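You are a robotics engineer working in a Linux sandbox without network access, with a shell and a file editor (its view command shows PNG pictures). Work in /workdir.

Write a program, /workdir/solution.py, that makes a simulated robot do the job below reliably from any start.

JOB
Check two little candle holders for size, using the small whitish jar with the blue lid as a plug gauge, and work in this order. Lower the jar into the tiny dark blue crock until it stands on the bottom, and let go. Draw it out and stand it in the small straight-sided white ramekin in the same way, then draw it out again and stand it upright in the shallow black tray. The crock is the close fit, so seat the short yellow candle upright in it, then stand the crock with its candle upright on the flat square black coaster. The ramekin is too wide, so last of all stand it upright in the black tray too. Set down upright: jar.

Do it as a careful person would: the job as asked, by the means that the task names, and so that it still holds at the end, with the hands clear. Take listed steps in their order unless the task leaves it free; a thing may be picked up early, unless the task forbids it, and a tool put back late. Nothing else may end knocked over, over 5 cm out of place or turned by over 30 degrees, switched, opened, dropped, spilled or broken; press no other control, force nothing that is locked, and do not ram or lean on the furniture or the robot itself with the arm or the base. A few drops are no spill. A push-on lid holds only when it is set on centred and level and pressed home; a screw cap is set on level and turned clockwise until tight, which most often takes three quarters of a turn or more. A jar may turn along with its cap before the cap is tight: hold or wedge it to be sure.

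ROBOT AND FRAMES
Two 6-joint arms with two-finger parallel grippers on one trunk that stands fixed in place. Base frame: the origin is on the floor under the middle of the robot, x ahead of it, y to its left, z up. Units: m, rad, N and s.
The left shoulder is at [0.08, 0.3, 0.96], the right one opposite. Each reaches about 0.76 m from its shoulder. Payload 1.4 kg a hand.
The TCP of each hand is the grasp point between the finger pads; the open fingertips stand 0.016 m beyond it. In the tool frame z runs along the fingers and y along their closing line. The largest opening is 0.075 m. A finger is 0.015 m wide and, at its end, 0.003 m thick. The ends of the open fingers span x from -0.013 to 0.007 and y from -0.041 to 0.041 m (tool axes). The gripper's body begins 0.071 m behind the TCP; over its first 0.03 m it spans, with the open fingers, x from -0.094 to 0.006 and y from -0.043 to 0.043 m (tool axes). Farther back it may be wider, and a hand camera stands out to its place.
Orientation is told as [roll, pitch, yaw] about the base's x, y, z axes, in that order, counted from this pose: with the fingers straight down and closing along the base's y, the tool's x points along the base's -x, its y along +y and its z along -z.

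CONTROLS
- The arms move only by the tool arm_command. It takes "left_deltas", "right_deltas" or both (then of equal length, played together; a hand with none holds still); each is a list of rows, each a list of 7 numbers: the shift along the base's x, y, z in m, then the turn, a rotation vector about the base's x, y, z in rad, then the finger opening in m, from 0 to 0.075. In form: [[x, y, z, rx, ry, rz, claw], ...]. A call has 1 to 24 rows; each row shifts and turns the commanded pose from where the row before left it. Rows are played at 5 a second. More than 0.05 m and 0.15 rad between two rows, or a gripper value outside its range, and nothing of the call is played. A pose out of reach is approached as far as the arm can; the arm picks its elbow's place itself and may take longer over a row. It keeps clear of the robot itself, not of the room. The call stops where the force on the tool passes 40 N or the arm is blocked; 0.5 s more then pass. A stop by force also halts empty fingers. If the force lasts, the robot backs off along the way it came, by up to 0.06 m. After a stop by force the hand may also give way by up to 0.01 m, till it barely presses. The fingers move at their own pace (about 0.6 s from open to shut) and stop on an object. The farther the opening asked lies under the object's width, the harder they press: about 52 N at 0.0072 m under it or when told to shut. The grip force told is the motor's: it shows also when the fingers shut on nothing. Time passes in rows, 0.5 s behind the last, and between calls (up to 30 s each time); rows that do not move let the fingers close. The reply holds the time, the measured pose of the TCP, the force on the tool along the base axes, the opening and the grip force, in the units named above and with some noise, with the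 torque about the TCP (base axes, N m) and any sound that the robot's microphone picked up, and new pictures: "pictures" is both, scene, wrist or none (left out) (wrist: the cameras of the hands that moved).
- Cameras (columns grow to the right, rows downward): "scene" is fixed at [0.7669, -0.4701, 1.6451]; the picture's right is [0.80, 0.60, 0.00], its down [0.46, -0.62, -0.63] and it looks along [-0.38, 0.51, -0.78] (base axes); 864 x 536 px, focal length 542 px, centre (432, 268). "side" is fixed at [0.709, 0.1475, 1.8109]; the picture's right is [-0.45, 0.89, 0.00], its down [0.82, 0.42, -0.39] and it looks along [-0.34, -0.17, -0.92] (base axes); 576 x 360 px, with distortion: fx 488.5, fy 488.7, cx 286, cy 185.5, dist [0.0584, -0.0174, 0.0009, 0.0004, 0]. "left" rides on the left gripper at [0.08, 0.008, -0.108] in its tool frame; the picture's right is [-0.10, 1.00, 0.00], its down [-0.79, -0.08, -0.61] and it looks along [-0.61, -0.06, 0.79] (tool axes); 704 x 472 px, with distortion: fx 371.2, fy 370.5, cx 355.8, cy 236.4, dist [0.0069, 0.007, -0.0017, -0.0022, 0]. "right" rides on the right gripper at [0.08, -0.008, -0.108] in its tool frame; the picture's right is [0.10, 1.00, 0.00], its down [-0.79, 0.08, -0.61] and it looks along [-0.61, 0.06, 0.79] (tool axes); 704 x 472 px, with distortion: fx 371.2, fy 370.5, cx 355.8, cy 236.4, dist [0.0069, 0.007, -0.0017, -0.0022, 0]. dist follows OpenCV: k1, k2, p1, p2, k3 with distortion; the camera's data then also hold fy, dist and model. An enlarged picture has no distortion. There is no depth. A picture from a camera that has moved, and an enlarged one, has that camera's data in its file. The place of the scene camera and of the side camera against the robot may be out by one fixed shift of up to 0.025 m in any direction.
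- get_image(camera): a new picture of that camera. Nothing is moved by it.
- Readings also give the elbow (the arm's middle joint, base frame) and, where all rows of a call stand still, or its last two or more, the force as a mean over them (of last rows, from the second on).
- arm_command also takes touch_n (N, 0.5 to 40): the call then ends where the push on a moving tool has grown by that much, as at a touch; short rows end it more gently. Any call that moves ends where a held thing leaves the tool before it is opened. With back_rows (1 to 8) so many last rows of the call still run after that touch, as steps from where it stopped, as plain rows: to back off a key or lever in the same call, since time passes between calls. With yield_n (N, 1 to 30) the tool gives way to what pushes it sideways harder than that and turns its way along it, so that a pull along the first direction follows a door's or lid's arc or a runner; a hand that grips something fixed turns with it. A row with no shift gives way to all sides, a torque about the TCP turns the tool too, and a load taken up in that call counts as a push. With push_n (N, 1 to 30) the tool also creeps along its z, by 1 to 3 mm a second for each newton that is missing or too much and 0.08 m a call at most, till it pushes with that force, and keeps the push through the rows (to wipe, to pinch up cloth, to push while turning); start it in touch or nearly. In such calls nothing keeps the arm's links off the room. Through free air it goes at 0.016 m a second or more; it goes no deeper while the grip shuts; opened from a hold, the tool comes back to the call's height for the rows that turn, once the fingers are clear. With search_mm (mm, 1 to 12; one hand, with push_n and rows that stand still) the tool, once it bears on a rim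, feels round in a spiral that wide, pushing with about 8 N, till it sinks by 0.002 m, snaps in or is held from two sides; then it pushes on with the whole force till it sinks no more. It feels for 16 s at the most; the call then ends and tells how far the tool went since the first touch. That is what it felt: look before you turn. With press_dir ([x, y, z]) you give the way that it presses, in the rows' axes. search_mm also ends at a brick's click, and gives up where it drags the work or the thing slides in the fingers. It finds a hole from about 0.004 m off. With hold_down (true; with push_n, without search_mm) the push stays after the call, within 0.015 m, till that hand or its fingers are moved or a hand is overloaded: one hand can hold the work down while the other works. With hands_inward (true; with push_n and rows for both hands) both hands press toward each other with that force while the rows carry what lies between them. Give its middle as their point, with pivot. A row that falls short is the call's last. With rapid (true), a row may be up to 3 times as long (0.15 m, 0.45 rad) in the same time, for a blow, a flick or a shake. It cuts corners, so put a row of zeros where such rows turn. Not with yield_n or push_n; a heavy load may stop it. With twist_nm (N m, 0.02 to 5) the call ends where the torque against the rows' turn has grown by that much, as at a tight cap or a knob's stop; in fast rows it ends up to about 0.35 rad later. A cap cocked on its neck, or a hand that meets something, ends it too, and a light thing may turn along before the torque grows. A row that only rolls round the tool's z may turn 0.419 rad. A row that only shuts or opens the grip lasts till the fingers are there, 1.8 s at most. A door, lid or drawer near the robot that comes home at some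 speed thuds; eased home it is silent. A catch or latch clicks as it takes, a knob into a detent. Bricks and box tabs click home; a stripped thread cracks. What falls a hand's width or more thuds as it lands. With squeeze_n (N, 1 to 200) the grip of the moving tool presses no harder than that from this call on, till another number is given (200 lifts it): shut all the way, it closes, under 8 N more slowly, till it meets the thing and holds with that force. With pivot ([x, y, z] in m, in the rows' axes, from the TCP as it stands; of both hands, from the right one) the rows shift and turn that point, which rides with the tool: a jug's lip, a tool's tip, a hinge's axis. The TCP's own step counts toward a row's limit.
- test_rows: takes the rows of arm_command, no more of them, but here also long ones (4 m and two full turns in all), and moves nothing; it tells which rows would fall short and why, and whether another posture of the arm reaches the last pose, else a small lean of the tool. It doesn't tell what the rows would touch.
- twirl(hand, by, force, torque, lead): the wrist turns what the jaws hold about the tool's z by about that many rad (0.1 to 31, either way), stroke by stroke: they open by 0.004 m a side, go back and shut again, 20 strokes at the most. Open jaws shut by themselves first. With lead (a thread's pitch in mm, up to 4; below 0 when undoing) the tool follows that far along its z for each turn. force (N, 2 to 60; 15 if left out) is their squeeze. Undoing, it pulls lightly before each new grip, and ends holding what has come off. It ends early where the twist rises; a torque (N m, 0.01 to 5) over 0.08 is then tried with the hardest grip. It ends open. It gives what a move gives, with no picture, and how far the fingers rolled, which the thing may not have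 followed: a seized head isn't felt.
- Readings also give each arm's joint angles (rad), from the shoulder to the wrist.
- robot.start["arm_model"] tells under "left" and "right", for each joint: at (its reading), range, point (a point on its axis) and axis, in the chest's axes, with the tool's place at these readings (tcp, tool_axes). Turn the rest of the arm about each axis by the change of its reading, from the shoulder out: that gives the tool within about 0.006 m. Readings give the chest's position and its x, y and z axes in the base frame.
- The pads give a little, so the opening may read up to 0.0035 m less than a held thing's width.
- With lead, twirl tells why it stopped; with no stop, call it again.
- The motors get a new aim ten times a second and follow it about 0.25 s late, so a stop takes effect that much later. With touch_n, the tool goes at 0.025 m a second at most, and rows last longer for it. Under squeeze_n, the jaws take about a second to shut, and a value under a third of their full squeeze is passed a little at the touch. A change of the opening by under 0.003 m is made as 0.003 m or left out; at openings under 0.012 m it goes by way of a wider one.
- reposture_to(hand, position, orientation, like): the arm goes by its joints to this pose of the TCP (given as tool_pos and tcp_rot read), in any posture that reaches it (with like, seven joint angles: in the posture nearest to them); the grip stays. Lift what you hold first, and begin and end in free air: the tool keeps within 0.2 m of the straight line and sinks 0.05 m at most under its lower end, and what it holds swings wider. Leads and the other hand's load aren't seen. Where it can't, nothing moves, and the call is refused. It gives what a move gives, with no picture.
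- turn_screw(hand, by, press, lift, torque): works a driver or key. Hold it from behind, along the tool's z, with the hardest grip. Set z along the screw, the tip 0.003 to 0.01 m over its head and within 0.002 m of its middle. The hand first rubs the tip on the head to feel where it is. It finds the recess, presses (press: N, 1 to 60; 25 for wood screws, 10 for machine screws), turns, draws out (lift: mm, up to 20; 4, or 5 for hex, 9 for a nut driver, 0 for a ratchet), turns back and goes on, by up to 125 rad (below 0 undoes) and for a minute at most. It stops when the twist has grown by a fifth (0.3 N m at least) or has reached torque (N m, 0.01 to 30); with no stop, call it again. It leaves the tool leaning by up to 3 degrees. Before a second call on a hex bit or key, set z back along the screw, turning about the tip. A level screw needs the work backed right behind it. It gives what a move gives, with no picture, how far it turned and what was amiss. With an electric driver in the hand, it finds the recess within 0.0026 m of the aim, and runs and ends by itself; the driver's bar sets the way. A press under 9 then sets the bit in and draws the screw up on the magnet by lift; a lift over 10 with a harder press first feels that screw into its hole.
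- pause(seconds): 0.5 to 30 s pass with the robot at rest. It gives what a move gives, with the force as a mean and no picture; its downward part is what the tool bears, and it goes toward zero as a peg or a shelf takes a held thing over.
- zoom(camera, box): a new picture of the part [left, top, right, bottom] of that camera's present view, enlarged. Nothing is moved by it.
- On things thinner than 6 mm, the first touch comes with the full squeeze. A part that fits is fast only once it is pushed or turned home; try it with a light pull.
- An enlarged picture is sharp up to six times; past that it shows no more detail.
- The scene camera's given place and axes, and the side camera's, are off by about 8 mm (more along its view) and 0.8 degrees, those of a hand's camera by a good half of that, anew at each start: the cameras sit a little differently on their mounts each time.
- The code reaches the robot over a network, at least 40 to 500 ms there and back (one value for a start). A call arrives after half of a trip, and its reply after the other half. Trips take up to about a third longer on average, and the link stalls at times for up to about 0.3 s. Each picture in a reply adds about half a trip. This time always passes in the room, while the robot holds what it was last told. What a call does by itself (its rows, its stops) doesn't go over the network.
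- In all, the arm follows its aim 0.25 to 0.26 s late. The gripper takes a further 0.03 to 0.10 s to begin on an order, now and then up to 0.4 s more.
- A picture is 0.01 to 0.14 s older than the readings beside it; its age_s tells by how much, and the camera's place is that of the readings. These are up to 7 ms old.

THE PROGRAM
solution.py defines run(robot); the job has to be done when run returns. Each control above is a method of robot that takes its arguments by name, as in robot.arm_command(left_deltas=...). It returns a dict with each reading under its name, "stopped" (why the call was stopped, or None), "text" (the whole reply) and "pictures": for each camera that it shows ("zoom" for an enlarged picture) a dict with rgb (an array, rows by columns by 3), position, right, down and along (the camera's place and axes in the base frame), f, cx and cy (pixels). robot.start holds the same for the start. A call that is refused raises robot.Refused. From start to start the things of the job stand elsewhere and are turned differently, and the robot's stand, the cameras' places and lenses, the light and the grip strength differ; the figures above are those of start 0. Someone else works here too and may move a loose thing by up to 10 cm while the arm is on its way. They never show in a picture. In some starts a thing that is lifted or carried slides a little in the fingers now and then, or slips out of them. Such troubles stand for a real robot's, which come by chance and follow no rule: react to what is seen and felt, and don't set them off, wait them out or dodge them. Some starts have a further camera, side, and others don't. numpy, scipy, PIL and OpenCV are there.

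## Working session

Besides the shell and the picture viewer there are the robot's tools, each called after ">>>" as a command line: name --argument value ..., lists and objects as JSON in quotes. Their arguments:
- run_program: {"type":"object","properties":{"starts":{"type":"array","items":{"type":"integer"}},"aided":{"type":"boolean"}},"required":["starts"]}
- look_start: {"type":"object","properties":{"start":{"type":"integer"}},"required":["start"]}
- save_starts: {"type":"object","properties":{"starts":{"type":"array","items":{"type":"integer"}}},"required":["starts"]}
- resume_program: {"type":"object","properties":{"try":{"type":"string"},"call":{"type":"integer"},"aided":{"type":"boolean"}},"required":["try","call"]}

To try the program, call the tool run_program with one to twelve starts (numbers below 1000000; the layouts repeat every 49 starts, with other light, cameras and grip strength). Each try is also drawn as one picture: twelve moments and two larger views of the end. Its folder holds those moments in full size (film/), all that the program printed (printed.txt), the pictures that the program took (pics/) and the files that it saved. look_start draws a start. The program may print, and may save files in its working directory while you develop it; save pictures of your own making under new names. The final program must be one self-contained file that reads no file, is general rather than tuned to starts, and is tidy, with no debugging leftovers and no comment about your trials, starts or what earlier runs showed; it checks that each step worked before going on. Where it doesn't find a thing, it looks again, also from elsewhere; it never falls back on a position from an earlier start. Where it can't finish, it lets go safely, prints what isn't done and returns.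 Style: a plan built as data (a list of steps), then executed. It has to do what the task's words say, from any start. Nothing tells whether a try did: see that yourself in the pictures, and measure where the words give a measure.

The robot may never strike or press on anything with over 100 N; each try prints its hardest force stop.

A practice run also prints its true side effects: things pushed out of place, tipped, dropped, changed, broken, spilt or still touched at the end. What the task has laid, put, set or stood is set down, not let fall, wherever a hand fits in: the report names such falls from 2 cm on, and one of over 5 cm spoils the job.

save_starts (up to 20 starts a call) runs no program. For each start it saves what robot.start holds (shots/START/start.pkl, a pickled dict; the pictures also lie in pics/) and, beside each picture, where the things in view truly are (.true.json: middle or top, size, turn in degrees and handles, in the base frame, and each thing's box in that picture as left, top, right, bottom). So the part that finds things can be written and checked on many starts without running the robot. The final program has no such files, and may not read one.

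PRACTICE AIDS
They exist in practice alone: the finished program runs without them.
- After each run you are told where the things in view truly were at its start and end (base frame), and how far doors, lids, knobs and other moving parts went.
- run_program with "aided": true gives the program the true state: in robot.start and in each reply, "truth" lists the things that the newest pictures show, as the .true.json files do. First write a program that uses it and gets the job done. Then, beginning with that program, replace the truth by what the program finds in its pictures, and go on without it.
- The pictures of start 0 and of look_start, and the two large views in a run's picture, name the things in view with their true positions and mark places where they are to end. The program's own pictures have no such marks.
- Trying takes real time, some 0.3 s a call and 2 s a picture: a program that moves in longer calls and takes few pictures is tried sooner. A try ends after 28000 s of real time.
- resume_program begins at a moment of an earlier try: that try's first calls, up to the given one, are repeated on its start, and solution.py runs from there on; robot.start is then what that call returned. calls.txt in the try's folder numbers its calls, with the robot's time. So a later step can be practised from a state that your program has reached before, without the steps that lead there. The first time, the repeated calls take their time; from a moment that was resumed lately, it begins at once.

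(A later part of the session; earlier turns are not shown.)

```bash
cd /workdir && cat src/3_arm.py
```

```text
# ---------------------------------------------------------------- the arms

DOWN = np.diag([-1., 1., -1.])
OPEN, EMPTY = 0.075, 0.02
SQUEEZE, TOUCH = 35, 20
GIVE = 0.028
UPPER_ARM, FOREARM, ELBOW_CRANK, WRIST_LINK, SHOULDER_OUT = 0.264, 0.2524, 0.24, 0.0739, 0.02
WRIST = mm([-44, 0, -166.4])
FINGER = mm([(6, 31, -63), (6, 24.7, -53.4), (5.5, 7.5, -11.2), (5.5, 2.75, 15.9), (-0.3, 0.5, 18.6),
             (-10.9, -0.2, 10.9), (-50.3, 2.1, -34.2), (-85, 2, -72)])
PALM = mm([(6, -70, -62), (6, 70, -62), (6, 70, -110), (6, -70, -110)])
# How far the readings may be out: at each joint, by the map's own shift and turn, and by what varies with posture.
FLAWS = np.r_[0.015, 0.02, 0.025, 0.04, 0.04, 0.04, [0.012] * 3, 0.008, 0.008, 0.015, [0.003] * 3, [0.01] * 3]
Posture = namedtuple('Posture', 'angles axes points spare')


def both_fingers(points, opening):
    return [(points + [0, opening / 2, 0]) * [1, side, 1] for side in (-1, 1)]


class OpenFingers:
    """The edges of the open fingers, as an item that can be fitted to the hand's own picture."""

    def __init__(self):
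        lines = [(finger[k], finger[k + 1] - finger[k], np.linspace(0.12, end, count))
                 for finger in both_fingers(FINGER, OPEN)
                 for k, end, count in ((1, 0.88, 48), (2, 0.88, 24), (4, 0.88, 15), (5, 0.7, 48))]
        self.points = np.concatenate([start + way * t[:, None] for start, way, t in lines])
        self.ways = np.concatenate([np.tile(unit(way), (len(t), 1)) for _, way, t in lines])

    def edges(self, eye, count):
        return self.points, self.ways

    def spots(self, eye, count):
        return np.zeros((0, 3)), np.zeros(0, int)


class Hand:
    """One arm. `read` is the tool's pose as the motors tell it, and `pose` where it truly is on the map."""

    def __init__(self, robot, side):
        self.robot, self.side = robot, side
        model = robot.start['arm_model'][side]
        self.limits = np.delete(model['range'], 2, 0)
        self.base = robot.start['chest position'] + np.r_[model['point'][0][:2], model['point'][1][2]]
        self.order, self.load = OPEN, {}
        self.read = self.opening = self.parked = self.last_view = None
        self.forget_bearings()
        self.take_readings(robot.start)
        self.mount = self.told_mount = inverse(self.read) @ View(robot.start['pictures'][side]).pose

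    @property
    def held(self):
        return next(iter(self.load), None)

    @property
    def laden(self):
        return bool(self.load) and self.opening > EMPTY

    def forget_bearings(self):
        self.flaws, self.doubt, self.looks = np.zeros(len(FLAWS)), np.diag(FLAWS ** 2), 0

    def take_readings(self, reply):
        axes = Rotation.from_euler('xyz', reply[self.side + '_tcp_rot']).as_matrix() @ DOWN
        before, self.read = self.read, frame(reply[self.side + '_tool_pos'], axes)
        self.opening = reply[self.side + '_opening']
        if before is not None:
            travel = np.linalg.norm(twist_between(before, self.read) * [1, 1, 1, 0.25, 0.25, 0.25])
            kept = np.where(np.arange(len(FLAWS)) < 12, np.exp(-travel / 20), np.exp(-travel / 0.4))
            self.flaws *= kept
            self.doubt = self.doubt * np.outer(kept, kept) + np.diag(FLAWS ** 2 * (1 - kept ** 2))

    def posture(self, tools):
        """The joints that give each pose of the tool, and roughly how far it could go on before a limit."""
        x, z = tools[..., :3, 0], tools[..., :3, 2]
        wrist = tools[..., :3, 3] + tools[..., :3, :3] @ WRIST
        out = unit((wrist - self.base) * [1, 1, 0])
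        across = np.cross(UP, out)
        hinge = unit(np.cross(across, z))
        link = np.cross(hinge, across)
        shoulder, knuckle = self.base + SHOULDER_OUT * out, wrist - WRIST_LINK * link
        span = np.linalg.norm(knuckle - shoulder, axis=-1, keepdims=True)
        lift = np.arccos(np.clip((UPPER_ARM ** 2 + span ** 2 - FOREARM ** 2) / (2 * UPPER_ARM * span), -1, 1))
        upper = (np.cos(lift) * (knuckle - shoulder) + np.sin(lift) * np.cross(knuckle - shoulder, across)) / span
        elbow = shoulder + UPPER_ARM * upper
        angles = np.stack([np.arctan2(out[..., 1], out[..., 0]), angle_between(UP, upper, across),
                           angle_between(upper, knuckle - elbow, across) + ELBOW_CRANK,
                           angle_between(knuckle - elbow, link, across) - ELBOW_CRANK,
                           angle_between(link, z, hinge) + np.pi / 2, angle_between(hinge, x, z)], -1)
        play = np.minimum(angles - self.limits[:, 0], self.limits[:, 1] - angles)[..., [0, 1, 3, 4, 5]].min(-1)
        play = np.minimum(play, self.limits[2, 1] - angles[..., 2])
        return Posture(angles, np.stack(np.broadcast_arrays(UP, across, across, across, hinge, z), -2),
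                       np.stack(np.broadcast_arrays(self.base, shoulder, elbow, knuckle, wrist, wrist), -2),
                       np.minimum(UPPER_ARM + FOREARM - span[..., 0], 0.1 * (play - 0.06)))

    def by_joints(self, start, end, shares):
        """The poses of the tool while all joints turn evenly from one pose to another."""
        first, last = self.posture(np.array([start, end])).angles
        angles = first + np.outer(shares, last - first) + [0, 0, -ELBOW_CRANK, ELBOW_CRANK, -np.pi / 2, 0]
        links = [[SHOULDER_OUT, 0, 0], UPPER_ARM * UP, FOREARM * UP, WRIST_LINK * UP, np.zeros(3), -WRIST]
        tools = frame(self.base)
        for angle, axis, link in zip(angles.T, np.eye(3)[[2, 1, 1, 1, 0, 2]], links):
            tools = tools @ frame(axes=turn(np.outer(angle, axis))) @ frame(link)
        return tools

    def limbs(self, tool):
        """Points along the middle of the arm, from the shoulder to the fingers."""
        joints = np.r_[self.posture(tool).points[1:5], apply(tool, mm([(-20, 0, -80), (-5, 0, -20)]))]
        return np.linspace(joints[:-1], joints[1:], 10).reshape(-1, 3)

    def leverage(self, tools):
        """The twist of the tool that each of the flaws gives."""
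        joints, tip = self.posture(tools), tools[..., None, :3, 3]
        by_joint = np.concatenate([np.cross(joints.axes, tip - joints.points), joints.axes], -1)
        local = np.broadcast_to(np.eye(6), by_joint.shape)
        by_map = local.copy()
        by_map[..., 3:, :3] = np.cross(np.eye(3), tip - [0.5, 0, TABLE])
        return np.swapaxes(np.concatenate([by_joint, by_map, local], -2), -1, -2)

    @property
    def pose(self):
        return twisted(self.read, self.leverage(self.read) @ self.flaws)

    def as_read(self, tools, rounds=3):
        """What the motors will read when the tool truly has these poses."""
        read = tools
        for _ in range(rounds):
            read = twisted(tools, -self.leverage(read) @ self.flaws)
        return read

    def spread(self):
        """A matrix that turns six unit deviations into the twist by which the tool may be off `pose`."""
        leverage = self.leverage(self.read)
        return np.linalg.cholesky(leverage @ self.doubt @ leverage.T + np.diag([3e-4] * 3 + [1e-3] * 3) ** 2)

    def learn(self, deviations, doubt):
        """Takes in a measurement of the tool's true pose, given in the units of `spread`."""
        gain = self.doubt @ self.leverage(self.read).T @ np.linalg.inv(self.spread()).T
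        seen = twisted(self.pose, self.spread() @ deviations)
        self.flaws += gain @ deviations
        self.flaws[12:] += twist_between(self.pose, seen)
        self.doubt -= gain @ (np.eye(6) - doubt) @ gain.T
        self.looks += 1

    def command(self, rows, **options):
        """Plays rows of six numbers; tells whether they ran to their end."""
        for first in range(0, len(rows), 24):
            deltas = [[*map(float, row), self.order] for row in rows[first:first + 24]]
            reply = self.robot.arm_command(**{self.side + '_deltas': deltas}, **options)
            self.take_readings(reply)
            if self.load and not self.laden:
                raise Setback(f'the {self.held} has slipped out of the fingers')
            if reply['stopped'] or 'out of reach' in reply['text']:
                return False
        return True

    def follow(self, tools, stride=0.025, **options):
        """Moves through poses on the map."""
        self.parked, rows, last = None, [], self.read
        for tool in self.as_read(np.array(tools)):
            step = twist_between(last, tool)
            count = int(max(np.linalg.norm(step[:3]) / stride, np.linalg.norm(step[3:]) / 0.13)) + 1
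            rows, last = rows + [step / count] * count, tool
        return self.command(rows, **options)

    def gap_to(self, tool):
        twist = twist_between(self.pose, tool)
        return np.linalg.norm(twist[:3] * [1, 1, 0.6]) + 0.05 * np.linalg.norm(twist[3:])

    def go(self, tool, within=0.0015, stride=0.012, **options):
        """Moves straight to a pose on the map, and makes up for what the soft joints fall short by."""
        twist, stops, lag = twist_between(self.pose, tool), 0, np.zeros(3)
        if self.gap_to(tool) > 0.004:
            share = max(1 - 0.008 / max(np.linalg.norm(twist[:3]), 1e-6), 0.5)
            stops += not self.follow([twisted(self.pose, twist * share)], stride, **options)
        for _ in range(4 if within > 0.001 else 7):
            if self.gap_to(tool) > within and stops < 2 and np.linalg.norm(lag) < GIVE:
                stops += not self.follow([tool], stride, **options)
                lag += (tool - self.pose)[:3, 3]
        if self.gap_to(tool) > (0.01 if np.linalg.norm(lag) < GIVE else within):
            self.command([[*-lag / 4, 0, 0, 0]] * 4)
            raise Setback(f'the {self.side} hand was held up')

    def rear(self):
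        """Raises the arm from the shoulder, which the limits of the other joints cannot hinder."""
        joints = self.posture(self.read)
        shoulder = frame(joints.points[1])
        self.follow(shoulder @ frame(axes=turn(np.outer([-0.08, -0.16], joints.axes[1]))) @ inverse(shoulder) @ self.pose)

    def lower_onto(self, level):
        """Sinks until the load bears on a floor at about this height, and then eases off."""
        idle = 0
        for _ in range(10):
            before = self.read[2, 3]
            self.command([[0, 0, -0.003, 0, 0, 0]] * 2, touch_n=TOUCH)
            idle = idle + 1 if before - self.read[2, 3] < 0.0015 else 0
            above = (self.pose @ self.load[self.held])[2, 3] - level
            if idle > (0 if above < 0.0035 else 2):
                break
        self.command([[0, 0, 0.004, 0, 0, 0]] * max(idle, 1))
        if above > 0.007:
            raise Setback(f'the {self.held} does not go down')

    def grip(self, opening):
        self.order = opening
        self.command(np.zeros((6 if opening == 0 else 4, 6)), squeeze_n=SQUEEZE)

    def view(self):
        """A new picture from the hand's camera, with the hand itself masked."""
        view = View(self.robot.get_image(camera=self.side)['pictures'][self.side])
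        self.read = view.pose @ inverse(self.told_mount)
        if not self.looks and not self.load and self.opening > OPEN - 0.002:
            self.find_mount(view)
        for part in both_fingers(np.r_[FINGER, mm([(6, 31, -85)])], self.opening) + [PALM]:
            cv2.fillPoly(view.blocked, [np.round(view.pixels(apply(inverse(self.mount), part))).astype(np.int32)], 1)
        view.blocked = cv2.dilate(view.blocked, np.ones((7, 7), np.uint8))
        self.last_view = view
        return view

    def find_mount(self, view):
        """Finds how the camera truly sits on the hand, from where the fingers show in its picture."""
        fingers, sigma = OpenFingers(), np.array([0.003, 0.003, 0.005, 0.005, 0.005, 0.005])

        def scene(x):
            return [(fingers, inverse(self.told_mount @ twisted(np.eye(4), x)))]

        shifts = np.mgrid[-10:10.1:1, -10:10.1:1, -16:16.1:2].reshape(3, -1).T / 1000
        points, layers, weights = pattern(view, scene(np.zeros(6)), [0])
        score = view.lookup(view.pixels(points[::3] - shifts[:, None]), layers[::3], 3) @ weights[::3]
        tries = [fit(view, scene, [0], sigma, (6, 4, 3, 2, 2), np.r_[shift, 0, 0, 0])[0]
                 for shift in shifts[np.argsort(-score)[:60:4]]]
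        self.mount = inverse(scene(max(tries, key=lambda x: match(view, scene(x), 0).quality))[0][1])
```

```bash
cd /workdir && cat src/5_planner.py
```

```text
# ---------------------------------------------------------------- choosing grips and ways

PINCH = 0.007
FINGERTIP = 0.011
GRIP_HEIGHTS = {'jar': [0.05, 0.063], 'candle': [0.047], 'crock': [0.044, 0.052], 'ramekin': [0.024, 0.03]}
TILTS = np.radians(np.arange(20, 70, 5))
STRETCHED_TILTS = np.radians(np.arange(55, 75, 2.5))
ALL_TILTS = np.radians(np.arange(-140, 150, 10))
HEADINGS = np.radians(np.arange(-180, 180, 10))
FINGER_POINTS = mm([(6, 0, 16), (6, 3, 16), (-8, 3, 16), (6, 5, 3), (-14, 5, 3), (6, 8, -12), (-28, 8, -12),
                    (6, 15, -30), (6, 0, -30), (-60, 12, -30), (6, 25, -52), (6, 0, -52), (-94, 12, -50)])
BODY_POINTS = mm([(6, y, z) for y in (-60, -40, -20, 0, 20, 40, 60) for z in (-65, -98)]
                 + [(-94, y, z) for y in (-45, -15, 15, 45) for z in (-65, -98)]
                 + [(x, 0, -135) for x in (-80, 5, 25, 45, 65)]
                 + [(-80, 0, -170), (-10, 0, -170), (-10, 0, -210), (-44, 40, -170), (-44, -40, -170)])
CAMERA_POINTS = mm([(x, y, z) for x in (-13, 13) for y in (-13, 13) for z in (2, -26)] + [(0, -13, -12)])
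IN_SIGHT, NEAR_BY = (0.06, 0.045), (0.025, 0.015)
UNWORKABLE = 50
DETOUR = 5
Grip = namedtuple('Grip', 'hand seat awkwardness')
Move = namedtuple('Move', 'effort grip name holder spot attitude', defaults=[np.eye(4)])


def seat_for(tilt, height, pinch=PINCH):
    """The pose, in the tool's frame, of a thing that is pinched at this height by fingers tilted from its axis."""
    return inverse(frame(UP * height, turn([0, -tilt, 0]) @ DOWN) @ frame(-UP * pinch))


def stance(place, heading, seat):
    """The tool's pose at which a thing in this seat is at this place, with the hand turned round it to the heading."""
    grip, way = inverse(seat), bearing(place)
    footing = frame(place[:3, 3]) @ spin(way) @ frame(axes=turn([0, lean(place), 0]))
    return footing @ spin(heading + (way if inverted(place) else -way) - np.arctan2(-grip[0, 1], grip[1, 1])) @ grip


def headings(place):
    return HEADINGS if upright(place) or inverted(place) else HEADINGS + bearing(place)


def stood_off(tools, back, up):
    """The poses raised, and drawn back against the way that the fingers point."""
    ahead = tools[..., :3, 2] * [1, 1, 0]
    return shifted(tools, up * UP - back * ahead / np.maximum(np.linalg.norm(ahead, axis=-1, keepdims=True), 0.34))


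def strain(room, plenty):
    """The cost of having so little room; it is prohibitive where there is none."""
    return 6 * ramp(room, plenty, 0) ** 2 + (room < 0.002) * (UNWORKABLE - 1000 * room)


def cheapest(moves):
    return min(moves, key=lambda move: move.effort, default=Move(np.inf, None, None, None, None))


def workable(grips, *costs):
    """The grips for which one of the costs is bearable, with those costs."""
    useful = np.flatnonzero(np.min(costs, 0) < UNWORKABLE)
    return [grips[k] for k in useful], *(cost[useful] for cost in costs)


class Planner:
    def __init__(self, bench, hands):
        self.bench, self.hands = bench, hands
        self.table_spots, self.whim, self.random = None, 0, np.random.default_rng(0)

    def clearance(self, tools, points, apart_from, floor=TABLE):
        """How near the points, given in the tool's frame, come to the table, the arms' feet or the things."""
        points = apply(tools, points).astype(np.float32)
        gaps = points[..., 2] - floor
        for hand in self.hands:
            gaps = np.minimum(gaps, np.linalg.norm((points - hand.base)[..., :2], axis=-1) - 0.06)
        for name, place in self.bench.places.items():
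            if name not in apart_from:
                gaps = np.minimum(gaps, SHAPES[name].distance(apply(inverse(place), points)))
        return gaps.min(-1)

    @staticmethod
    def body(hand):
        return np.r_[BODY_POINTS, apply(hand.mount, CAMERA_POINTS)]

    def efforts(self, hand, name, place, seat, depth, moved=()):
        """For each heading, the cost of taking the thing from this place, or of setting it down there."""
        group, holder = list(self.bench.group(name)) + list(moved), self.bench.holder(name, place)
        tools = stance(place, headings(place), seat)
        tools = np.array([stood_off(tools, *off) for off in ((0, 0), (0, depth + 0.014), NEAR_BY, (0.06, depth + 0.03))])
        joints = hand.posture(hand.as_read(tools, 1))
        cost = strain(joints.spare.min(0), 0.03)
        cost += (joints.angles[0, :, 4] - np.pi / 2) ** 2 + 0.3 * joints.angles[0, :, 5] ** 2
        near = cost < max(2 * UNWORKABLE, cost.min() + 1)
        fingers = self.clearance(tools[:, near], np.concatenate(both_fingers(FINGER_POINTS, OPEN)),
                                 group + [holder] * (holder in SNUG))
        body = self.clearance(tools[:, near], self.body(hand), group)
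        cost[near] += strain(fingers.min(0), 0.012) + strain(body.min(0), 0.025)
        cost[~near] += 2 * UNWORKABLE
        return cost

    def heading(self, hand, name, place, seat, former=None):
        """The best heading for taking or leaving the thing there; it keeps close to the former one, if any."""
        cost = self.efforts(hand, name, place, seat, self.bench.depth(name, place))
        if former is None:
            cost += self.whim * self.random.uniform(size=len(cost))
        else:
            cost += 400 * (1 - np.cos(headings(place) - former))
        if cost.min() >= UNWORKABLE:
            raise Setback(f'the {hand.side} hand has no room to work with the {name} there')
        return headings(place)[cost.argmin()]

    def grips(self, name, holders=()):
        """The ways to hold the thing above the rims of the holders, its present one first.

        After setbacks, `whim` varies which is preferred.
        """
        rim = max([SHAPES[holder].height - SHAPES[holder].floor for holder in holders if holder in SNUG], default=0)
        heights = [height for height in GRIP_HEIGHTS[name] if height - FINGERTIP > rim] or GRIP_HEIGHTS[name][-1:]
        seats = [(seat_for(tilt, height), ((tilt - 0.5) / 0.45) ** 2 + 1.5 * ramp(tilt, 1, 1.15) + 1.5 * rank)
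                 for tilt in TILTS for rank, height in enumerate(heights)]
        if name in SNUG:
            seats += [(seat_for(tilt, heights[-1] + 0.003, PINCH + 0.004), 8) for tilt in STRETCHED_TILTS]
        if name in self.bench.places and not upright(self.bench.places[name]):
            seats = [(seat_for(tilt, 0.65 * SHAPES[name].height), 1) for tilt in ALL_TILTS]
        present = [Grip(hand, hand.load[name], 0) for hand in self.hands if hand.held == name]
        return present + [Grip(hand, seat, awkwardness + self.whim * self.random.uniform())
                          for hand in self.hands for seat, awkwardness in seats]

    def costs(self, name, place, grips, depth=None, moved=()):
        depth = self.bench.depth(name, place) if depth is None else depth
        return np.array([self.efforts(hand, name, place, seat, depth, moved).min() + awkwardness / 2
                         for hand, seat, awkwardness in grips])

    def goal(self, holder, spot):
        """The place at a spot on the floor of a holder, or of the table."""
        position = apply(self.bench.places[holder], spot) if holder else spot
        return frame([*position[:2], self.bench.level(holder)])

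    def room_at(self, name, holder, spot):
        """How far the thing would stand from all the others."""
        centre = self.goal(holder, spot)[:3, 3] + UP * 0.004
        apart = [holder, *self.bench.group(name), *(YAWS if holder in SNUG else ())]
        gaps = [SHAPES[other].off_axis(apply(inverse(there), centre)) - SHAPES[other].rim
                for other, there in self.bench.places.items() if other not in apart]
        return min(gaps, default=1) - SHAPES[name].radius

    def find_table_spots(self, view):
        """Notes the spots, among the things and just short of them, where the picture shows only the table or them.

        Short of the things the table may end, so there the picture has to be as light as it is between them.
        """
        places, back = self.bench.places, inverse(self.bench.camera)
        items = [(SHAPES[name], back @ place) for name, place in places.items()]
        grid = np.mgrid[AREA[0]:AREA[1]:0.025, AREA[2]:AREA[3]:0.025, TABLE:1].reshape(3, -1).T
        patch = np.mgrid[-0.045:0.046:0.01, -0.045:0.046:0.01, 0:1].reshape(3, -1).T

        def insets(short):
            hull = cv2.convexHull(np.float32([place[:2, 3] - [x, 0] for place in places.values() for x in (0, short)]))
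            return np.array([cv2.pointPolygonTest(hull, tuple(spot[:2]), True) for spot in grid])

        def colours(points):
            points = apply(back, points)
            return view.colours(view.pixels(points[uncovered(points, items, None)]))

        usual, near = np.median(colours(grid[insets(0) > -0.02])[:, 0]), insets(0.1) > 0
        self.table_spots = []
        for spot, inset in zip(grid[near], insets(0)[near]):
            lab = colours(patch + spot)
            likeness, light = view.likeness(lab), lab[:, 0] / usual
            bare = (ramp(likeness[BLUE], 0.3, 0) * ramp(light, 0.45, 0.6) if inset > 0.01
                    else likeness[WOOD] * ramp(light, 0.68, 0.82))
            if len(lab) > 10 and bare.mean() > 0.88:
                self.table_spots.append(spot)

    def spots(self, name, holder):
        """The spots where the thing may be stood on the holder, or on the table among the other things."""
        if holder == 'tray':
            spots = [np.array([x, y, 0]) for x in (-0.065, -0.045, 0, 0.045, 0.065) for y in (-0.012, 0, 0.012)]
            spots = [spot for spot in spots if SHAPES[holder].inset(spot) > SHAPES[name].radius + 0.012]
        else:
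            spots = [np.zeros(3)] if holder else self.table_spots
        return [spot for spot in spots if self.room_at(name, holder, spot) > (0.004 if holder else 0.025)]

    def giving(self, name, holder, spot, grips):
        """For each grip, the cost of setting the thing down at a spot."""
        cost = self.costs(name, self.goal(holder, spot), grips) + strain(self.room_at(name, holder, spot), 0.025)
        if not holder and name in self.bench.places:
            cost += 3 * np.linalg.norm(self.bench.places[name][:3, 3] - spot)
        return cost

    def crowding(self, step, spot):
        """The cost of setting down the thing that comes later, with this step's thing standing at the spot."""
        if not step.leave_room_for:
            return 0
        later, before = step.leave_room_for, dict(self.bench.places)
        self.bench.places[step.thing] = self.goal(step.onto, spot)
        grips = [Grip(hand, seat_for(0.75, GRIP_HEIGHTS[later][0]), 0) for hand in self.hands]
        cost = min([self.giving(later, step.onto, other, grips).min() for other in self.spots(later, step.onto)], default=10)
        self.bench.places = before
        return min(cost, 10)

    def next_move(self, step):
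        """The best move toward the end of a step; if none is workable, one that takes a neighbour out of the way."""
        move = cheapest(self.moves(step, self.spots(step.thing, step.onto)))
        if move.effort > UNWORKABLE and step.thing in self.bench.places:
            move = next((move for move in self.clearings(step) if move.effort < UNWORKABLE), move)
        if move.effort > UNWORKABLE:
            raise Setback(f'no hand can move the {step.thing}')
        return move

    def moves(self, step, spots):
        """The move straight to one of the spots and, if that is hard, those that first bring a thing within reach."""
        name, holder, places = step.thing, step.onto, self.bench.places
        if not spots:
            return
        held = name not in places
        grips = self.grips(name, [holder] if held else [holder, self.bench.holder(name, places[name])])
        take = np.r_[0, np.full(len(grips) - 1, np.inf)] if held else self.costs(name, places[name], grips)
        give = np.array([self.giving(name, holder, spot, grips) + self.crowding(step, spot) for spot in spots])
        at, grip = np.unravel_index((take + give).argmin(), give.shape)
        effort = take[grip] + give[at, grip]
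        yield Move(effort, grips[grip], name, holder, spots[at])
        if holder and effort > DETOUR + 3:
            yield from self.handovers(name, grips, take, give.min(0))
        if holder in SNUG and effort > DETOUR + 3 and not held:
            yield from self.fetchings(name, holder, grips, take)
        if not holder and effort > 3 * DETOUR and self.bench.unsteady(name):
            yield from self.turnings(name, grips, take, give.min(0))

    def handovers(self, name, grips, take, give):
        """Moves that stand the thing on the table, from where it can go on in another grip or hand."""
        grips, take, give = workable(grips, take, give)
        for spot in self.spots(name, None) if grips else ():
            there = self.giving(name, None, spot, grips)
            effort = DETOUR + (take + there).min() + (there + give).min()
            yield Move(effort, grips[(take + there).argmin()], name, None, spot)

    def fetchings(self, name, holder, grips, take):
        """Moves that stand the holder where the thing is easier to put in."""
        shape, holds = SHAPES[holder], self.grips(holder)
        holds, fetch = workable(holds, self.costs(holder, self.bench.places[holder], holds))
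        grips, take = workable(grips, take)
        for spot in self.spots(holder, None) if grips and holds else ():
            bring = fetch + self.giving(holder, None, spot, holds)
            floor = shifted(self.goal(None, spot), UP * shape.floor)
            after = take + self.costs(name, floor, grips, shape.height - shape.floor, [holder])
            yield Move(DETOUR + bring.min() + after.min(), holds[bring.argmin()], holder, None, spot)

    def turnings(self, name, grips, take, give):
        """Moves that lay a toppled thing down elsewhere, turned so that it can then be stood up."""
        grips, take, give = workable(grips, take, give)
        spots = self.spots(name, None)
        for spot in spots[::len(spots) // 16 + 1] if grips else ():
            for attitude in SHAPES[name].toppled(12):
                there = self.costs(name, self.goal(None, spot) @ attitude, grips)
                effort = 2 * DETOUR + (take + there).min() + (there + give).min()
                yield Move(effort, grips[(take + there).argmin()], name, None, spot, attitude)

    def clearings(self, step):
        """Moves that take a thing near those of the step farther away; the nearest one comes first."""
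        bench, involved = self.bench, [self.bench.carrier(name) for name in step[:2] if name]
        centres = np.array([apply(bench.places[name], SHAPES[name].middle) for name in involved])

        def distance(point):
            return np.linalg.norm((centres - point)[:, :2], axis=1).min()

        loose = {name: distance(place[:3, 3]) for name, place in bench.places.items()
                 if name in GRIP_HEIGHTS and name not in involved and not bench.holder(name, place)}
        for name in sorted(loose, key=loose.get):
            if loose[name] < 0.13:
                spots = [spot for spot in self.spots(name, None) if distance(spot) > 0.14]
                yield cheapest(self.moves(Step(name, None), spots))

    def hull(self, hand):
        """Points on the hand and its load, in the tool's frame."""
        rings = [apply(seat, SHAPES[name].grid[1:-1:2, ::3].reshape(-1, 3)) for name, seat in hand.load.items()]
        return np.concatenate([self.body(hand), *both_fingers(FINGER_POINTS, hand.opening), *rings])

    def exposure(self, hand, tools):
        """The cost of having the load high up, or away from where the table is known to be, in case it falls."""
        if not hand.load:
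            return 0
        feet = (tools @ hand.load[hand.held])[..., :3, 3]
        known = np.array([*self.table_spots, *(place[:3, 3] for place in self.bench.places.values())])
        astray = np.linalg.norm(feet[..., None, :2] - known[:, :2], axis=-1).min(-1)
        return 8 * (feet[..., 2] - TABLE) + 4 * ramp(astray, 0.025, 0.06)

    def outlook(self, hand, tool, holder):
        """The shift from a pose just above a holder to one where the hand's camera sees it past the load."""
        aside = tool[:3, 1]
        shifts = np.array([back * unit(np.cross(UP, aside)) + side * aside + up * UP for up in (0.012, 0.03)
                           for back in (0.03, 0.06, 0.09, 0.12) for side in (0, -0.03, 0.03, -0.06, 0.06)])
        tools = shifted(tool, np.multiply.outer([1, 0.75, 0.5], shifts))
        cost = (strain(self.clearance(tools, self.hull(hand), [holder]).min(0), 0.02)
                + strain(hand.posture(hand.as_read(tools, 1)).spare.min(0), 0.02)
                + self.exposure(hand, tools[0]) + 10 * np.linalg.norm(shifts, axis=1))
        for k, back in enumerate(inverse(tools[0] @ hand.mount) if holder else ()):
            items = ([(SHAPES[name], back @ self.bench.places[name]) for name in [holder, *self.bench.places.keys() - {holder}]]
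                     + [(SHAPES[name], inverse(hand.mount) @ seat) for name, seat in hand.load.items()])
            cost[k] += 8 * ramp(share_shown(hand.last_view, items, 0), 0.7, 0.1) ** 2
        return shifts[cost.argmin()]

    def route(self, hand, end):
        """Poses from where the hand is to the end that keep it and its load clear of everything."""
        start, t = hand.pose, np.linspace(0, 1, 21)[1:]
        straight = twisted(start, np.outer(t, twist_between(start, end)))
        straight = min((twisted(straight, np.outer(t, [0, 0, 0, 0, 0, extra])) for extra in (0, 2 * np.pi, -2 * np.pi)),
                       key=lambda tools: np.abs(hand.posture(tools).angles[:, 5]).max())
        if hand.posture(hand.as_read(straight, 1)).spare.min() < 0:
            straight = hand.by_joints(start, end, t)
        bumps = np.array([np.interp(t, [0, 0.2, 0.5, 0.8, 1], np.eye(5)[k]) for k in (1, 2, 3)]).T
        points, margin = self.hull(hand), 0.03 if hand.looks else 0.06

        def ways(offsets):
            twists = np.zeros((len(offsets), len(t), 6))
            twists[..., [0, 1, 2, 5]] = bumps @ offsets
            return twisted(straight, twists)

        def cost(tools):
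            steps = np.diff(tools[..., :3, 3], axis=1, prepend=np.tile(start[:3, 3], (len(tools), 1, 1)))
            lengths = np.linalg.norm(steps, axis=-1)
            risk = (strain(self.clearance(tools, points, (), TABLE + 0.012 * (not hand.load)), margin)
                    + strain(hand.posture(hand.as_read(tools, 1)).spare, 0.02) + self.exposure(hand, tools))
            return (risk * (0.01 + lengths)).sum(1) + 0.3 * lengths.sum(1) + 2 * (lengths ** 2).sum(1)

        best, spread = np.zeros((3, 4)), np.array([0.04, 0.04, 0.04, 0.15])
        pull = np.r_[unit((hand.base - start[:3, 3] / 2 - end[:3, 3] / 2) * [1, 1, 0]), 0]
        tries = np.array([np.tile(pull * back + [0, 0, up, 0], (3, 1))
                          for back in np.arange(-0.04, 0.2, 0.04) for up in np.arange(-0.02, 0.15, 0.02)])
        for shrink in np.geomspace(1, 0.1, 9):
            best = tries[cost(ways(tries)).argmin()]
            tries = np.r_[best[None], best + self.random.normal(size=(50, 3, 4)) * spread * shrink]
        tools = ways(best[None])[0]
        if self.clearance(tools[1:-1], points, ()).min() < 0:
            raise Setback(f'the {hand.side} hand finds no clear way')
        return tools
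```

```bash
cd /workdir && cat src/6_work.py; cat dev/dz.py dev/dw.py dev/build.sh
```

```text
# ---------------------------------------------------------------- doing the job

PARKING_TURNS = np.radians([70, 35, 0, 100])
WIDTHS = {'jar': (0.04, 0.044), 'candle': (0.037, 0.042), 'crock': (0.052, 0.058), 'ramekin': (0.065, 0.0735)}
ROUNDS, ATTEMPTS = 50, 13


class Worker:
    def __init__(self, robot):
        self.robot, self.hands = robot, [Hand(robot, side) for side in ('left', 'right')]
        self.bench = Bench(robot, self.hands)
        self.planner, self.made = Planner(self.bench, self.hands), set()
        self.bench.watch(self.bench.first_view, self.bench.camera, SURE)

    def hand_with(self, name):
        return next((hand for hand in self.hands if name in hand.load), None)

    # ---- getting about

    @staticmethod
    def aloft(hand, heading, distance, height, tilt=0.5):
        position = [*hand.base[:2] + distance * np.array([np.cos(heading), np.sin(heading)]), TABLE + height]
        return stance(frame(position), heading, seat_for(tilt, 0))

    def parking(self, hand, choice):
        """A pose out of the way, over the table if the hand is loaded; the first choice hides least of the things."""
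        eye, places = self.bench.camera[:3, 3], [place[:3, 3] for place in self.bench.places.values()]
        rays = unit(np.array([[0.5, 0, TABLE]] + places) - eye)
        if hand.load:
            poses = [stance(frame([*spot[:2], TABLE + 0.045]), np.arctan2(*(spot - hand.base)[1::-1]), hand.load[hand.held])
                     for spot in self.planner.spots(hand.held, None)]
            poses = [pose for pose in poses if hand.posture(pose).spare > 0.02
                     and self.planner.clearance(pose, self.planner.body(hand), ()) > 0.02] or [hand.pose]
        else:
            poses = [self.aloft(hand, angle * np.sign(hand.base[1]), 0.25, 0.17) for angle in PARKING_TURNS]

        def hiding(tool):
            return ramp(np.linalg.norm(np.cross(hand.limbs(tool)[:, None] - eye, rays), axis=-1).min(0), 0.16, 0.04).sum()

        return sorted(poses, key=hiding)[choice * len(poses) // len(PARKING_TURNS)]

    def travel(self, hand, end):
        for _ in range(2):
            if hand.follow(self.planner.route(hand, end)):
                return
        raise Setback(f'the {hand.side} hand was stopped on its way')

    def park(self, hand, choice=0):
        if hand.parked != choice:
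            self.travel(hand, self.parking(hand, choice))
            hand.parked = choice

    def get_ready(self):
        """Lifts the hands over the table's edge and maps the table."""
        for hand in self.hands:
            hand.follow([shifted(hand.pose, UP * max(TABLE + 0.11 - hand.pose[2, 3], 0)), self.parking(hand, 0)])
            hand.parked = 0
        self.bench.places.clear()
        self.survey()
        view = self.bench.scene_view()
        self.bench.level_camera(view)
        self.planner.find_table_spots(view)

    def viewpoints(self):
        """Pictures of the table with their cameras' poses: past the arms in several postures, then from the hands."""
        for choice in range(3):
            for hand in self.hands:
                with suppress(Setback):
                    self.park(hand, choice)
            yield self.bench.scene_view(), self.bench.camera
        for hand in self.hands:
            self.park(hand)
        for hand in [hand for hand in self.hands if not hand.load]:
            for heading in np.radians([20, -15, -50]) * np.sign(hand.base[1]):
                with suppress(Setback):
                    self.travel(hand, self.aloft(hand, heading, 0.28, 0.15, tilt=0.25))
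                yield hand.view(), hand.pose @ hand.mount
            self.park(hand)

    def survey(self):
        """Finds every thing that is not in a hand; for what stays hidden, looks again from elsewhere.

        A loaded hand has to stay over the table, so then only what has gone astray is insisted on.
        """
        missing = [name for name in SURE if not self.hand_with(name)]
        for view, camera in self.viewpoints():
            missing = self.bench.watch(view, camera, missing, anywhere=True)
            if any(hand.load for hand in self.hands):
                missing = [name for name in missing if name in self.bench.refuted]
            if not missing:
                return
        for name in missing:
            if name not in self.bench.refuted:
                raise self.bench.missed(name)

    def take_bearings(self, hand, name):
        """A first look from well above the things, to learn how far the hand's readings are out."""
        x, y = self.bench.places[name][:2, 3] - hand.base[:2]
        self.travel(hand, self.aloft(hand, np.arctan2(y, x), np.clip(np.hypot(x, y) - 0.15, 0.25, 0.42), 0.14))
        self.bench.watch(self.bench.scene_view(), self.bench.camera, list(self.bench.places))
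        self.bench.look(hand, None)

    def arrive(self, hand, tool, name):
        """Goes to a pose near the named thing, and makes sure that the thing is still there."""
        bench = self.bench
        expected = bench.places.get(name)
        self.travel(hand, tool)
        bench.watch(bench.scene_view(), bench.camera, list(bench.places))
        if name and np.linalg.norm((bench.places[name] - expected)[:2, 3]) > 0.02:
            raise Setback(f'the {name} has been moved')
        bench.look(hand, name)

    # ---- taking and setting down

    def pick_up(self, hand, name, seat):
        bench, planner = self.bench, self.planner
        heading = planner.heading(hand, name, bench.places[name], seat)

        def short_of_it(back, up):
            place = bench.places[name]
            return stood_off(stance(place, planner.heading(hand, name, place, seat, heading), seat), back, up)

        self.arrive(hand, short_of_it(*IN_SIGHT), name)
        hand.go(short_of_it(*NEAR_BY))
        bench.look(hand, name)
        hand.go(short_of_it(0, 0), within=0.002)
        (narrowest, widest), up = WIDTHS[name], 0
        for tries_left in 3, 2, 1, 0:
            bench.look(hand, name)
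            hand.go(short_of_it(0, up), within=0.001)
            hand.grip(0)
            if narrowest - 0.003 * (not tries_left) < hand.opening < widest:
                break
            if not tries_left or hand.opening < EMPTY:
                raise Setback(f'the fingers did not close on the {name}')
            up += 0.002 if hand.opening >= widest else -0.002
            hand.grip(OPEN)
        group, seat = bench.group(name), inverse(hand.pose) @ bench.places[name]
        seat[1, 3] -= apply(seat, UP * GRIP_HEIGHTS[name][0])[1]
        hand.load = {other: seat @ offset for other, offset in group.items()}
        for other in group:
            del bench.places[other]
        self.draw_out(hand)

    def drop_to_rest(self, hand):
        """The shift that brings the load down onto what is under it."""
        place = hand.pose @ hand.load[hand.held]
        return (self.bench.rested(hand.held, place) - place)[:3, 3]

    def draw_out(self, hand):
        """Lifts the load straight up until it is clear of what it was in or on."""
        name, start = hand.held, hand.pose
        rise = self.drop_to_rest(hand)[2] + self.bench.depth(name, start @ hand.load[name]) + 0.018
        for _ in range(10):
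            risen = hand.pose[2, 3] - start[2, 3]
            if risen > rise - 0.003:
                return
            hand.follow([shifted(start, UP * min(risen + 0.015, rise + 0.002))], stride=0.012)
        raise Setback(f'the {name} does not come free')

    def set_down(self, hand, move):
        bench, planner, name, holder = self.bench, self.planner, hand.held, move.holder

        def goal():
            return planner.goal(holder, move.spot) @ move.attitude

        heading, depth = planner.heading(hand, name, goal(), hand.load[name]), bench.depth(name, goal())

        def above_it(up):
            return shifted(stance(goal(), heading, hand.load[name]), UP * up)

        outlook = planner.outlook(hand, above_it(depth + 0.013), holder)
        self.arrive(hand, shifted(above_it(depth + 0.013), outlook), holder)
        hand.go(shifted(above_it(depth + 0.011), 0.45 * outlook))
        bench.look(hand, holder, close=True)
        for up in (depth + 0.005, depth - 0.012) if holder in SNUG else (0.012,):
            hand.go(above_it(up), touch_n=TOUCH)
            bench.look(hand, holder, close=True)
        fingertips = apply(above_it(0), FINGER_POINTS)[:, 2].min()
        drop = max(bench.level(holder) + depth + 0.001 - fingertips, 0) if holder in SNUG else 0
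        if holder == 'crock':
            hand.go(above_it(0.022), within=0.002, touch_n=TOUCH)
        if drop > 0.003:
            hand.go(above_it(drop), within=0.002, touch_n=TOUCH)
        else:
            hand.follow([above_it(0.005)], stride=0.004, touch_n=TOUCH)
            hand.lower_onto(goal()[2, 3] + drop)
        self.let_go(hand)
        bench.look(hand, name, loose=True, close=True)
        place, rested = bench.places[name], bench.rested(name, bench.places[name])
        if bench.holder(name, place) != holder or not alike(place, goal()) or abs((place - rested)[2, 3]) > 0.006:
            raise bench.missed(name)
        bench.put(bench.group(name), rested)
        for other in bench.group(name) if holder else ():
            bench.refuted.pop(other, None)

    def let_go(self, hand):
        """Opens the fingers and draws them back; what they held is taken to be under them."""
        start, name, load, hand.load = hand.pose, hand.held, hand.load, {}
        if load:
            group = {other: inverse(load[name]) @ seat for other, seat in load.items()}
            self.bench.put(group, self.bench.rested(name, start @ load[name]))
        hand.grip(OPEN)
        if not hand.follow([stood_off(start, 0.01, 0.02), stood_off(start, *IN_SIGHT)], stride=0.012):
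            hand.rear()

    def get_rid(self, hand):
        """Frees the hand without a look; a load that it still has is first lowered onto the table by touch."""
        with suppress(Setback):
            if hand.laden:
                self.draw_out(hand)
                self.park(hand)
                hand.follow([shifted(hand.pose, self.drop_to_rest(hand))], stride=0.005, touch_n=TOUCH)
        self.bench.refuted.update({name: [] for name in hand.load})
        self.let_go(hand)

    # ---- the steps

    def errand(self, step, put_aside):
        """The step itself, or what has to be stood on the table first: a thing in hand, or one that has toppled."""
        for hand in self.hands:
            if hand.load and (put_aside or hand.held != step.thing):
                return Step(hand.held, None)
        for name in step.onto, step.thing:
            if name in self.bench.places and not upright(self.bench.places[name]):
                return Step(name, None)
        return step

    def carry_out(self, step, put_aside):
        """Makes moves until the step is done."""
        for _ in range(7):
            if self.holds_good(step) and SHAPES[step.thing].height < SHAPES[step.onto].height - SHAPES[step.onto].floor:
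                return
            move = self.planner.next_move(self.errand(step, put_aside))
            hand = move.grip.hand
            self.park(next(other for other in self.hands if other is not hand))
            if not hand.looks:
                self.take_bearings(hand, move.name)
                continue
            if not hand.load:
                self.pick_up(hand, move.name, move.grip.seat)
            self.set_down(hand, move)
            if move.holder:
                return
            if self.bench.unsteady(move.name) and upright(move.attitude):
                self.survey()
        raise Setback(f'the {step.thing} gets no nearer to the {step.onto}')

    def holds_good(self, step):
        """Whether the step's thing stands upright where the step puts it."""
        if self.hand_with(step.thing):
            return step.onto in self.hand_with(step.thing).load
        place = self.bench.places.get(step.thing)
        return place is not None and upright(place) and self.bench.holder(step.thing, place) == step.onto

    def pending(self, plan):
        """The steps not yet made, after those whose result has to last but has come undone."""
        lasting = {step.thing: step for step in plan}.values()
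        return [step for step in plan if step not in self.made or (step in lasting and not self.holds_good(step))]

    def recover(self, failures):
        """Gets the hands clear, with what they still hold, and maps the table afresh."""
        for hand in self.hands:
            if hand.laden and failures % 4:
                self.draw_out(hand)
            elif hand.load or hand.order != OPEN or self.planner.clearance(hand.pose, FINGER_POINTS, ()) < 0.02:
                self.get_rid(hand)
            if failures % 3 == 0 and not hand.load:
                hand.forget_bearings()
        self.survey()

    def work(self, plan):
        """Goes through the plan, and checks at its end that all of it still holds; returns what is not done."""
        failures = 0
        for _ in range(ROUNDS):
            self.planner.whim, self.bench.leniency = np.clip(failures - 1, 0, 6), min(0.03 * failures, 0.18)
            try:
                if self.planner.table_spots is None:
                    self.get_ready()
                elif failures:
                    self.recover(failures)
                elif not self.pending(plan):
                    self.survey()
                if not self.pending(plan):
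                    break
                step = self.pending(plan)[0]
                self.carry_out(step, put_aside=failures % 3 == 0)
                self.made.add(step)
                failures = 0
            except (Setback, self.robot.Refused) as trouble:
                print(f'Setback: {trouble}.')
                failures += 1
                if failures == ATTEMPTS:
                    break
        return self.pending(plan)

    def stand_down(self):
        """Sets down whatever is still in a hand, and gets the hands clear."""
        for hand in self.hands:
            with suppress(Setback, self.robot.Refused):
                if hand.load or hand.order != OPEN:
                    self.get_rid(hand)
                self.park(hand)


def run(robot):
    worker = Worker(robot)
    undone = worker.work(PLAN)
    worker.stand_down()
    for step in undone:
        print(f'Not done: standing the {step.thing} in or on the {step.onto}.')
from dw import *
def zoom_case(run,w,z,n):
    B,v,pic,camera,names,k,truth,calls=restore_w('/workdir/runs/%s/looks/w%03d.pkl'%(run,w)); z=pickle.load(open('/workdir/runs/%s/looks/z%03d.pkl'%(run,z),'rb')); zv=View(z,enlarged=True)
    ray=B.camera[:3,:3]@np.r_[(zv.size/2-zv.centre)/zv.focal,1]; lead=frame(B.camera[:3,3]+ray*(TABLE+0.025-B.camera[2,3])/ray[2])
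    return B,zv,z,lead,truth
if __name__=='__main__':
    run,w,z,n=sys.argv[1],int(sys.argv[2]),int(sys.argv[3]),sys.argv[4]
    B,zv,zp,lead,truth=zoom_case(run,w,z,n); print('group',list(B.group(n)),{q:(np.round(apply(p,SHAPES[q].middle)*1000),round(np.degrees(lean(p)))) for q,p in B.places.items()})
    s=B.sightings(zv,B.camera,n,B.around(lead,0.12)); ims=[]
    for q,p in s[:8]: print('%.2f'%q,np.round(apply(p,SHAPES[n].middle)*1000),np.round(p[:3,2],2))
    for q,p in s[:2]:
        ims.append(draw(zv,zp['rgb'],[(SHAPES[m],inverse(B.camera)@p@seat) for m,seat in B.group(n).items()]))
    cv2.imwrite(sys.argv[5],np.hstack(ims))
from lib import *
import sys,types
def restore_w(f):
    b,pic,blocked,camera,names,k,truth,calls=pickle.load(open(f,'rb'))
    B=Bench.__new__(Bench); B.__dict__.update(pickle.loads(b)); B.hands=[]
    v=View(pic); v.blocked=blocked
    B.first_view=View(pickle.load(open(f.split('looks/')[0]+'moves.pkl','rb'))['pictures']['scene']); B.last_view=v if np.allclose(camera,B.camera) else B.first_view
    return B,v,pic,camera,names,k,truth,calls
if __name__=='__main__':
    B,v,pic,camera,names,k,truth,calls=restore_w(sys.argv[1])
    for n in B.places:
        it=[(SHAPES[q],inverse(camera)@p) for q,p in B.places.items()]
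        q,f=B.examine(v,camera,B.group(n),B.places[n]); print(n,'old',np.round(match(v,it,list(B.places).index(n)),2),'examined %.2f'%q,np.round(twist_between(B.places[n],f)*1000))
    a=draw(v,pic['rgb'],[(SHAPES[q],inverse(camera)@p) for q,p in B.places.items()])
    print(B.watch(v,camera,names,**k))
    b=draw(v,pic['rgb'],[(SHAPES[q],inverse(camera)@p) for q,p in B.places.items()])
    cv2.imwrite('/tmp/d.png',np.hstack([a,b]))
#!/bin/bash
cd /workdir
if [ "$1" = final ]; then cat src/[0-9]_*.py > solution.py; else cat src/[0-9]_*.py dev/hook.py > solution.py; fi
if [ "$1" = knock -o "$1" = drop -o "$1" = resume ]; then cat dev/$1.py >> solution.py; echo "_WHAT='$2'.split(','); _SEED=${3:-0}" >> solution.py; fi
python -m py_compile solution.py && wc -l solution.py
```

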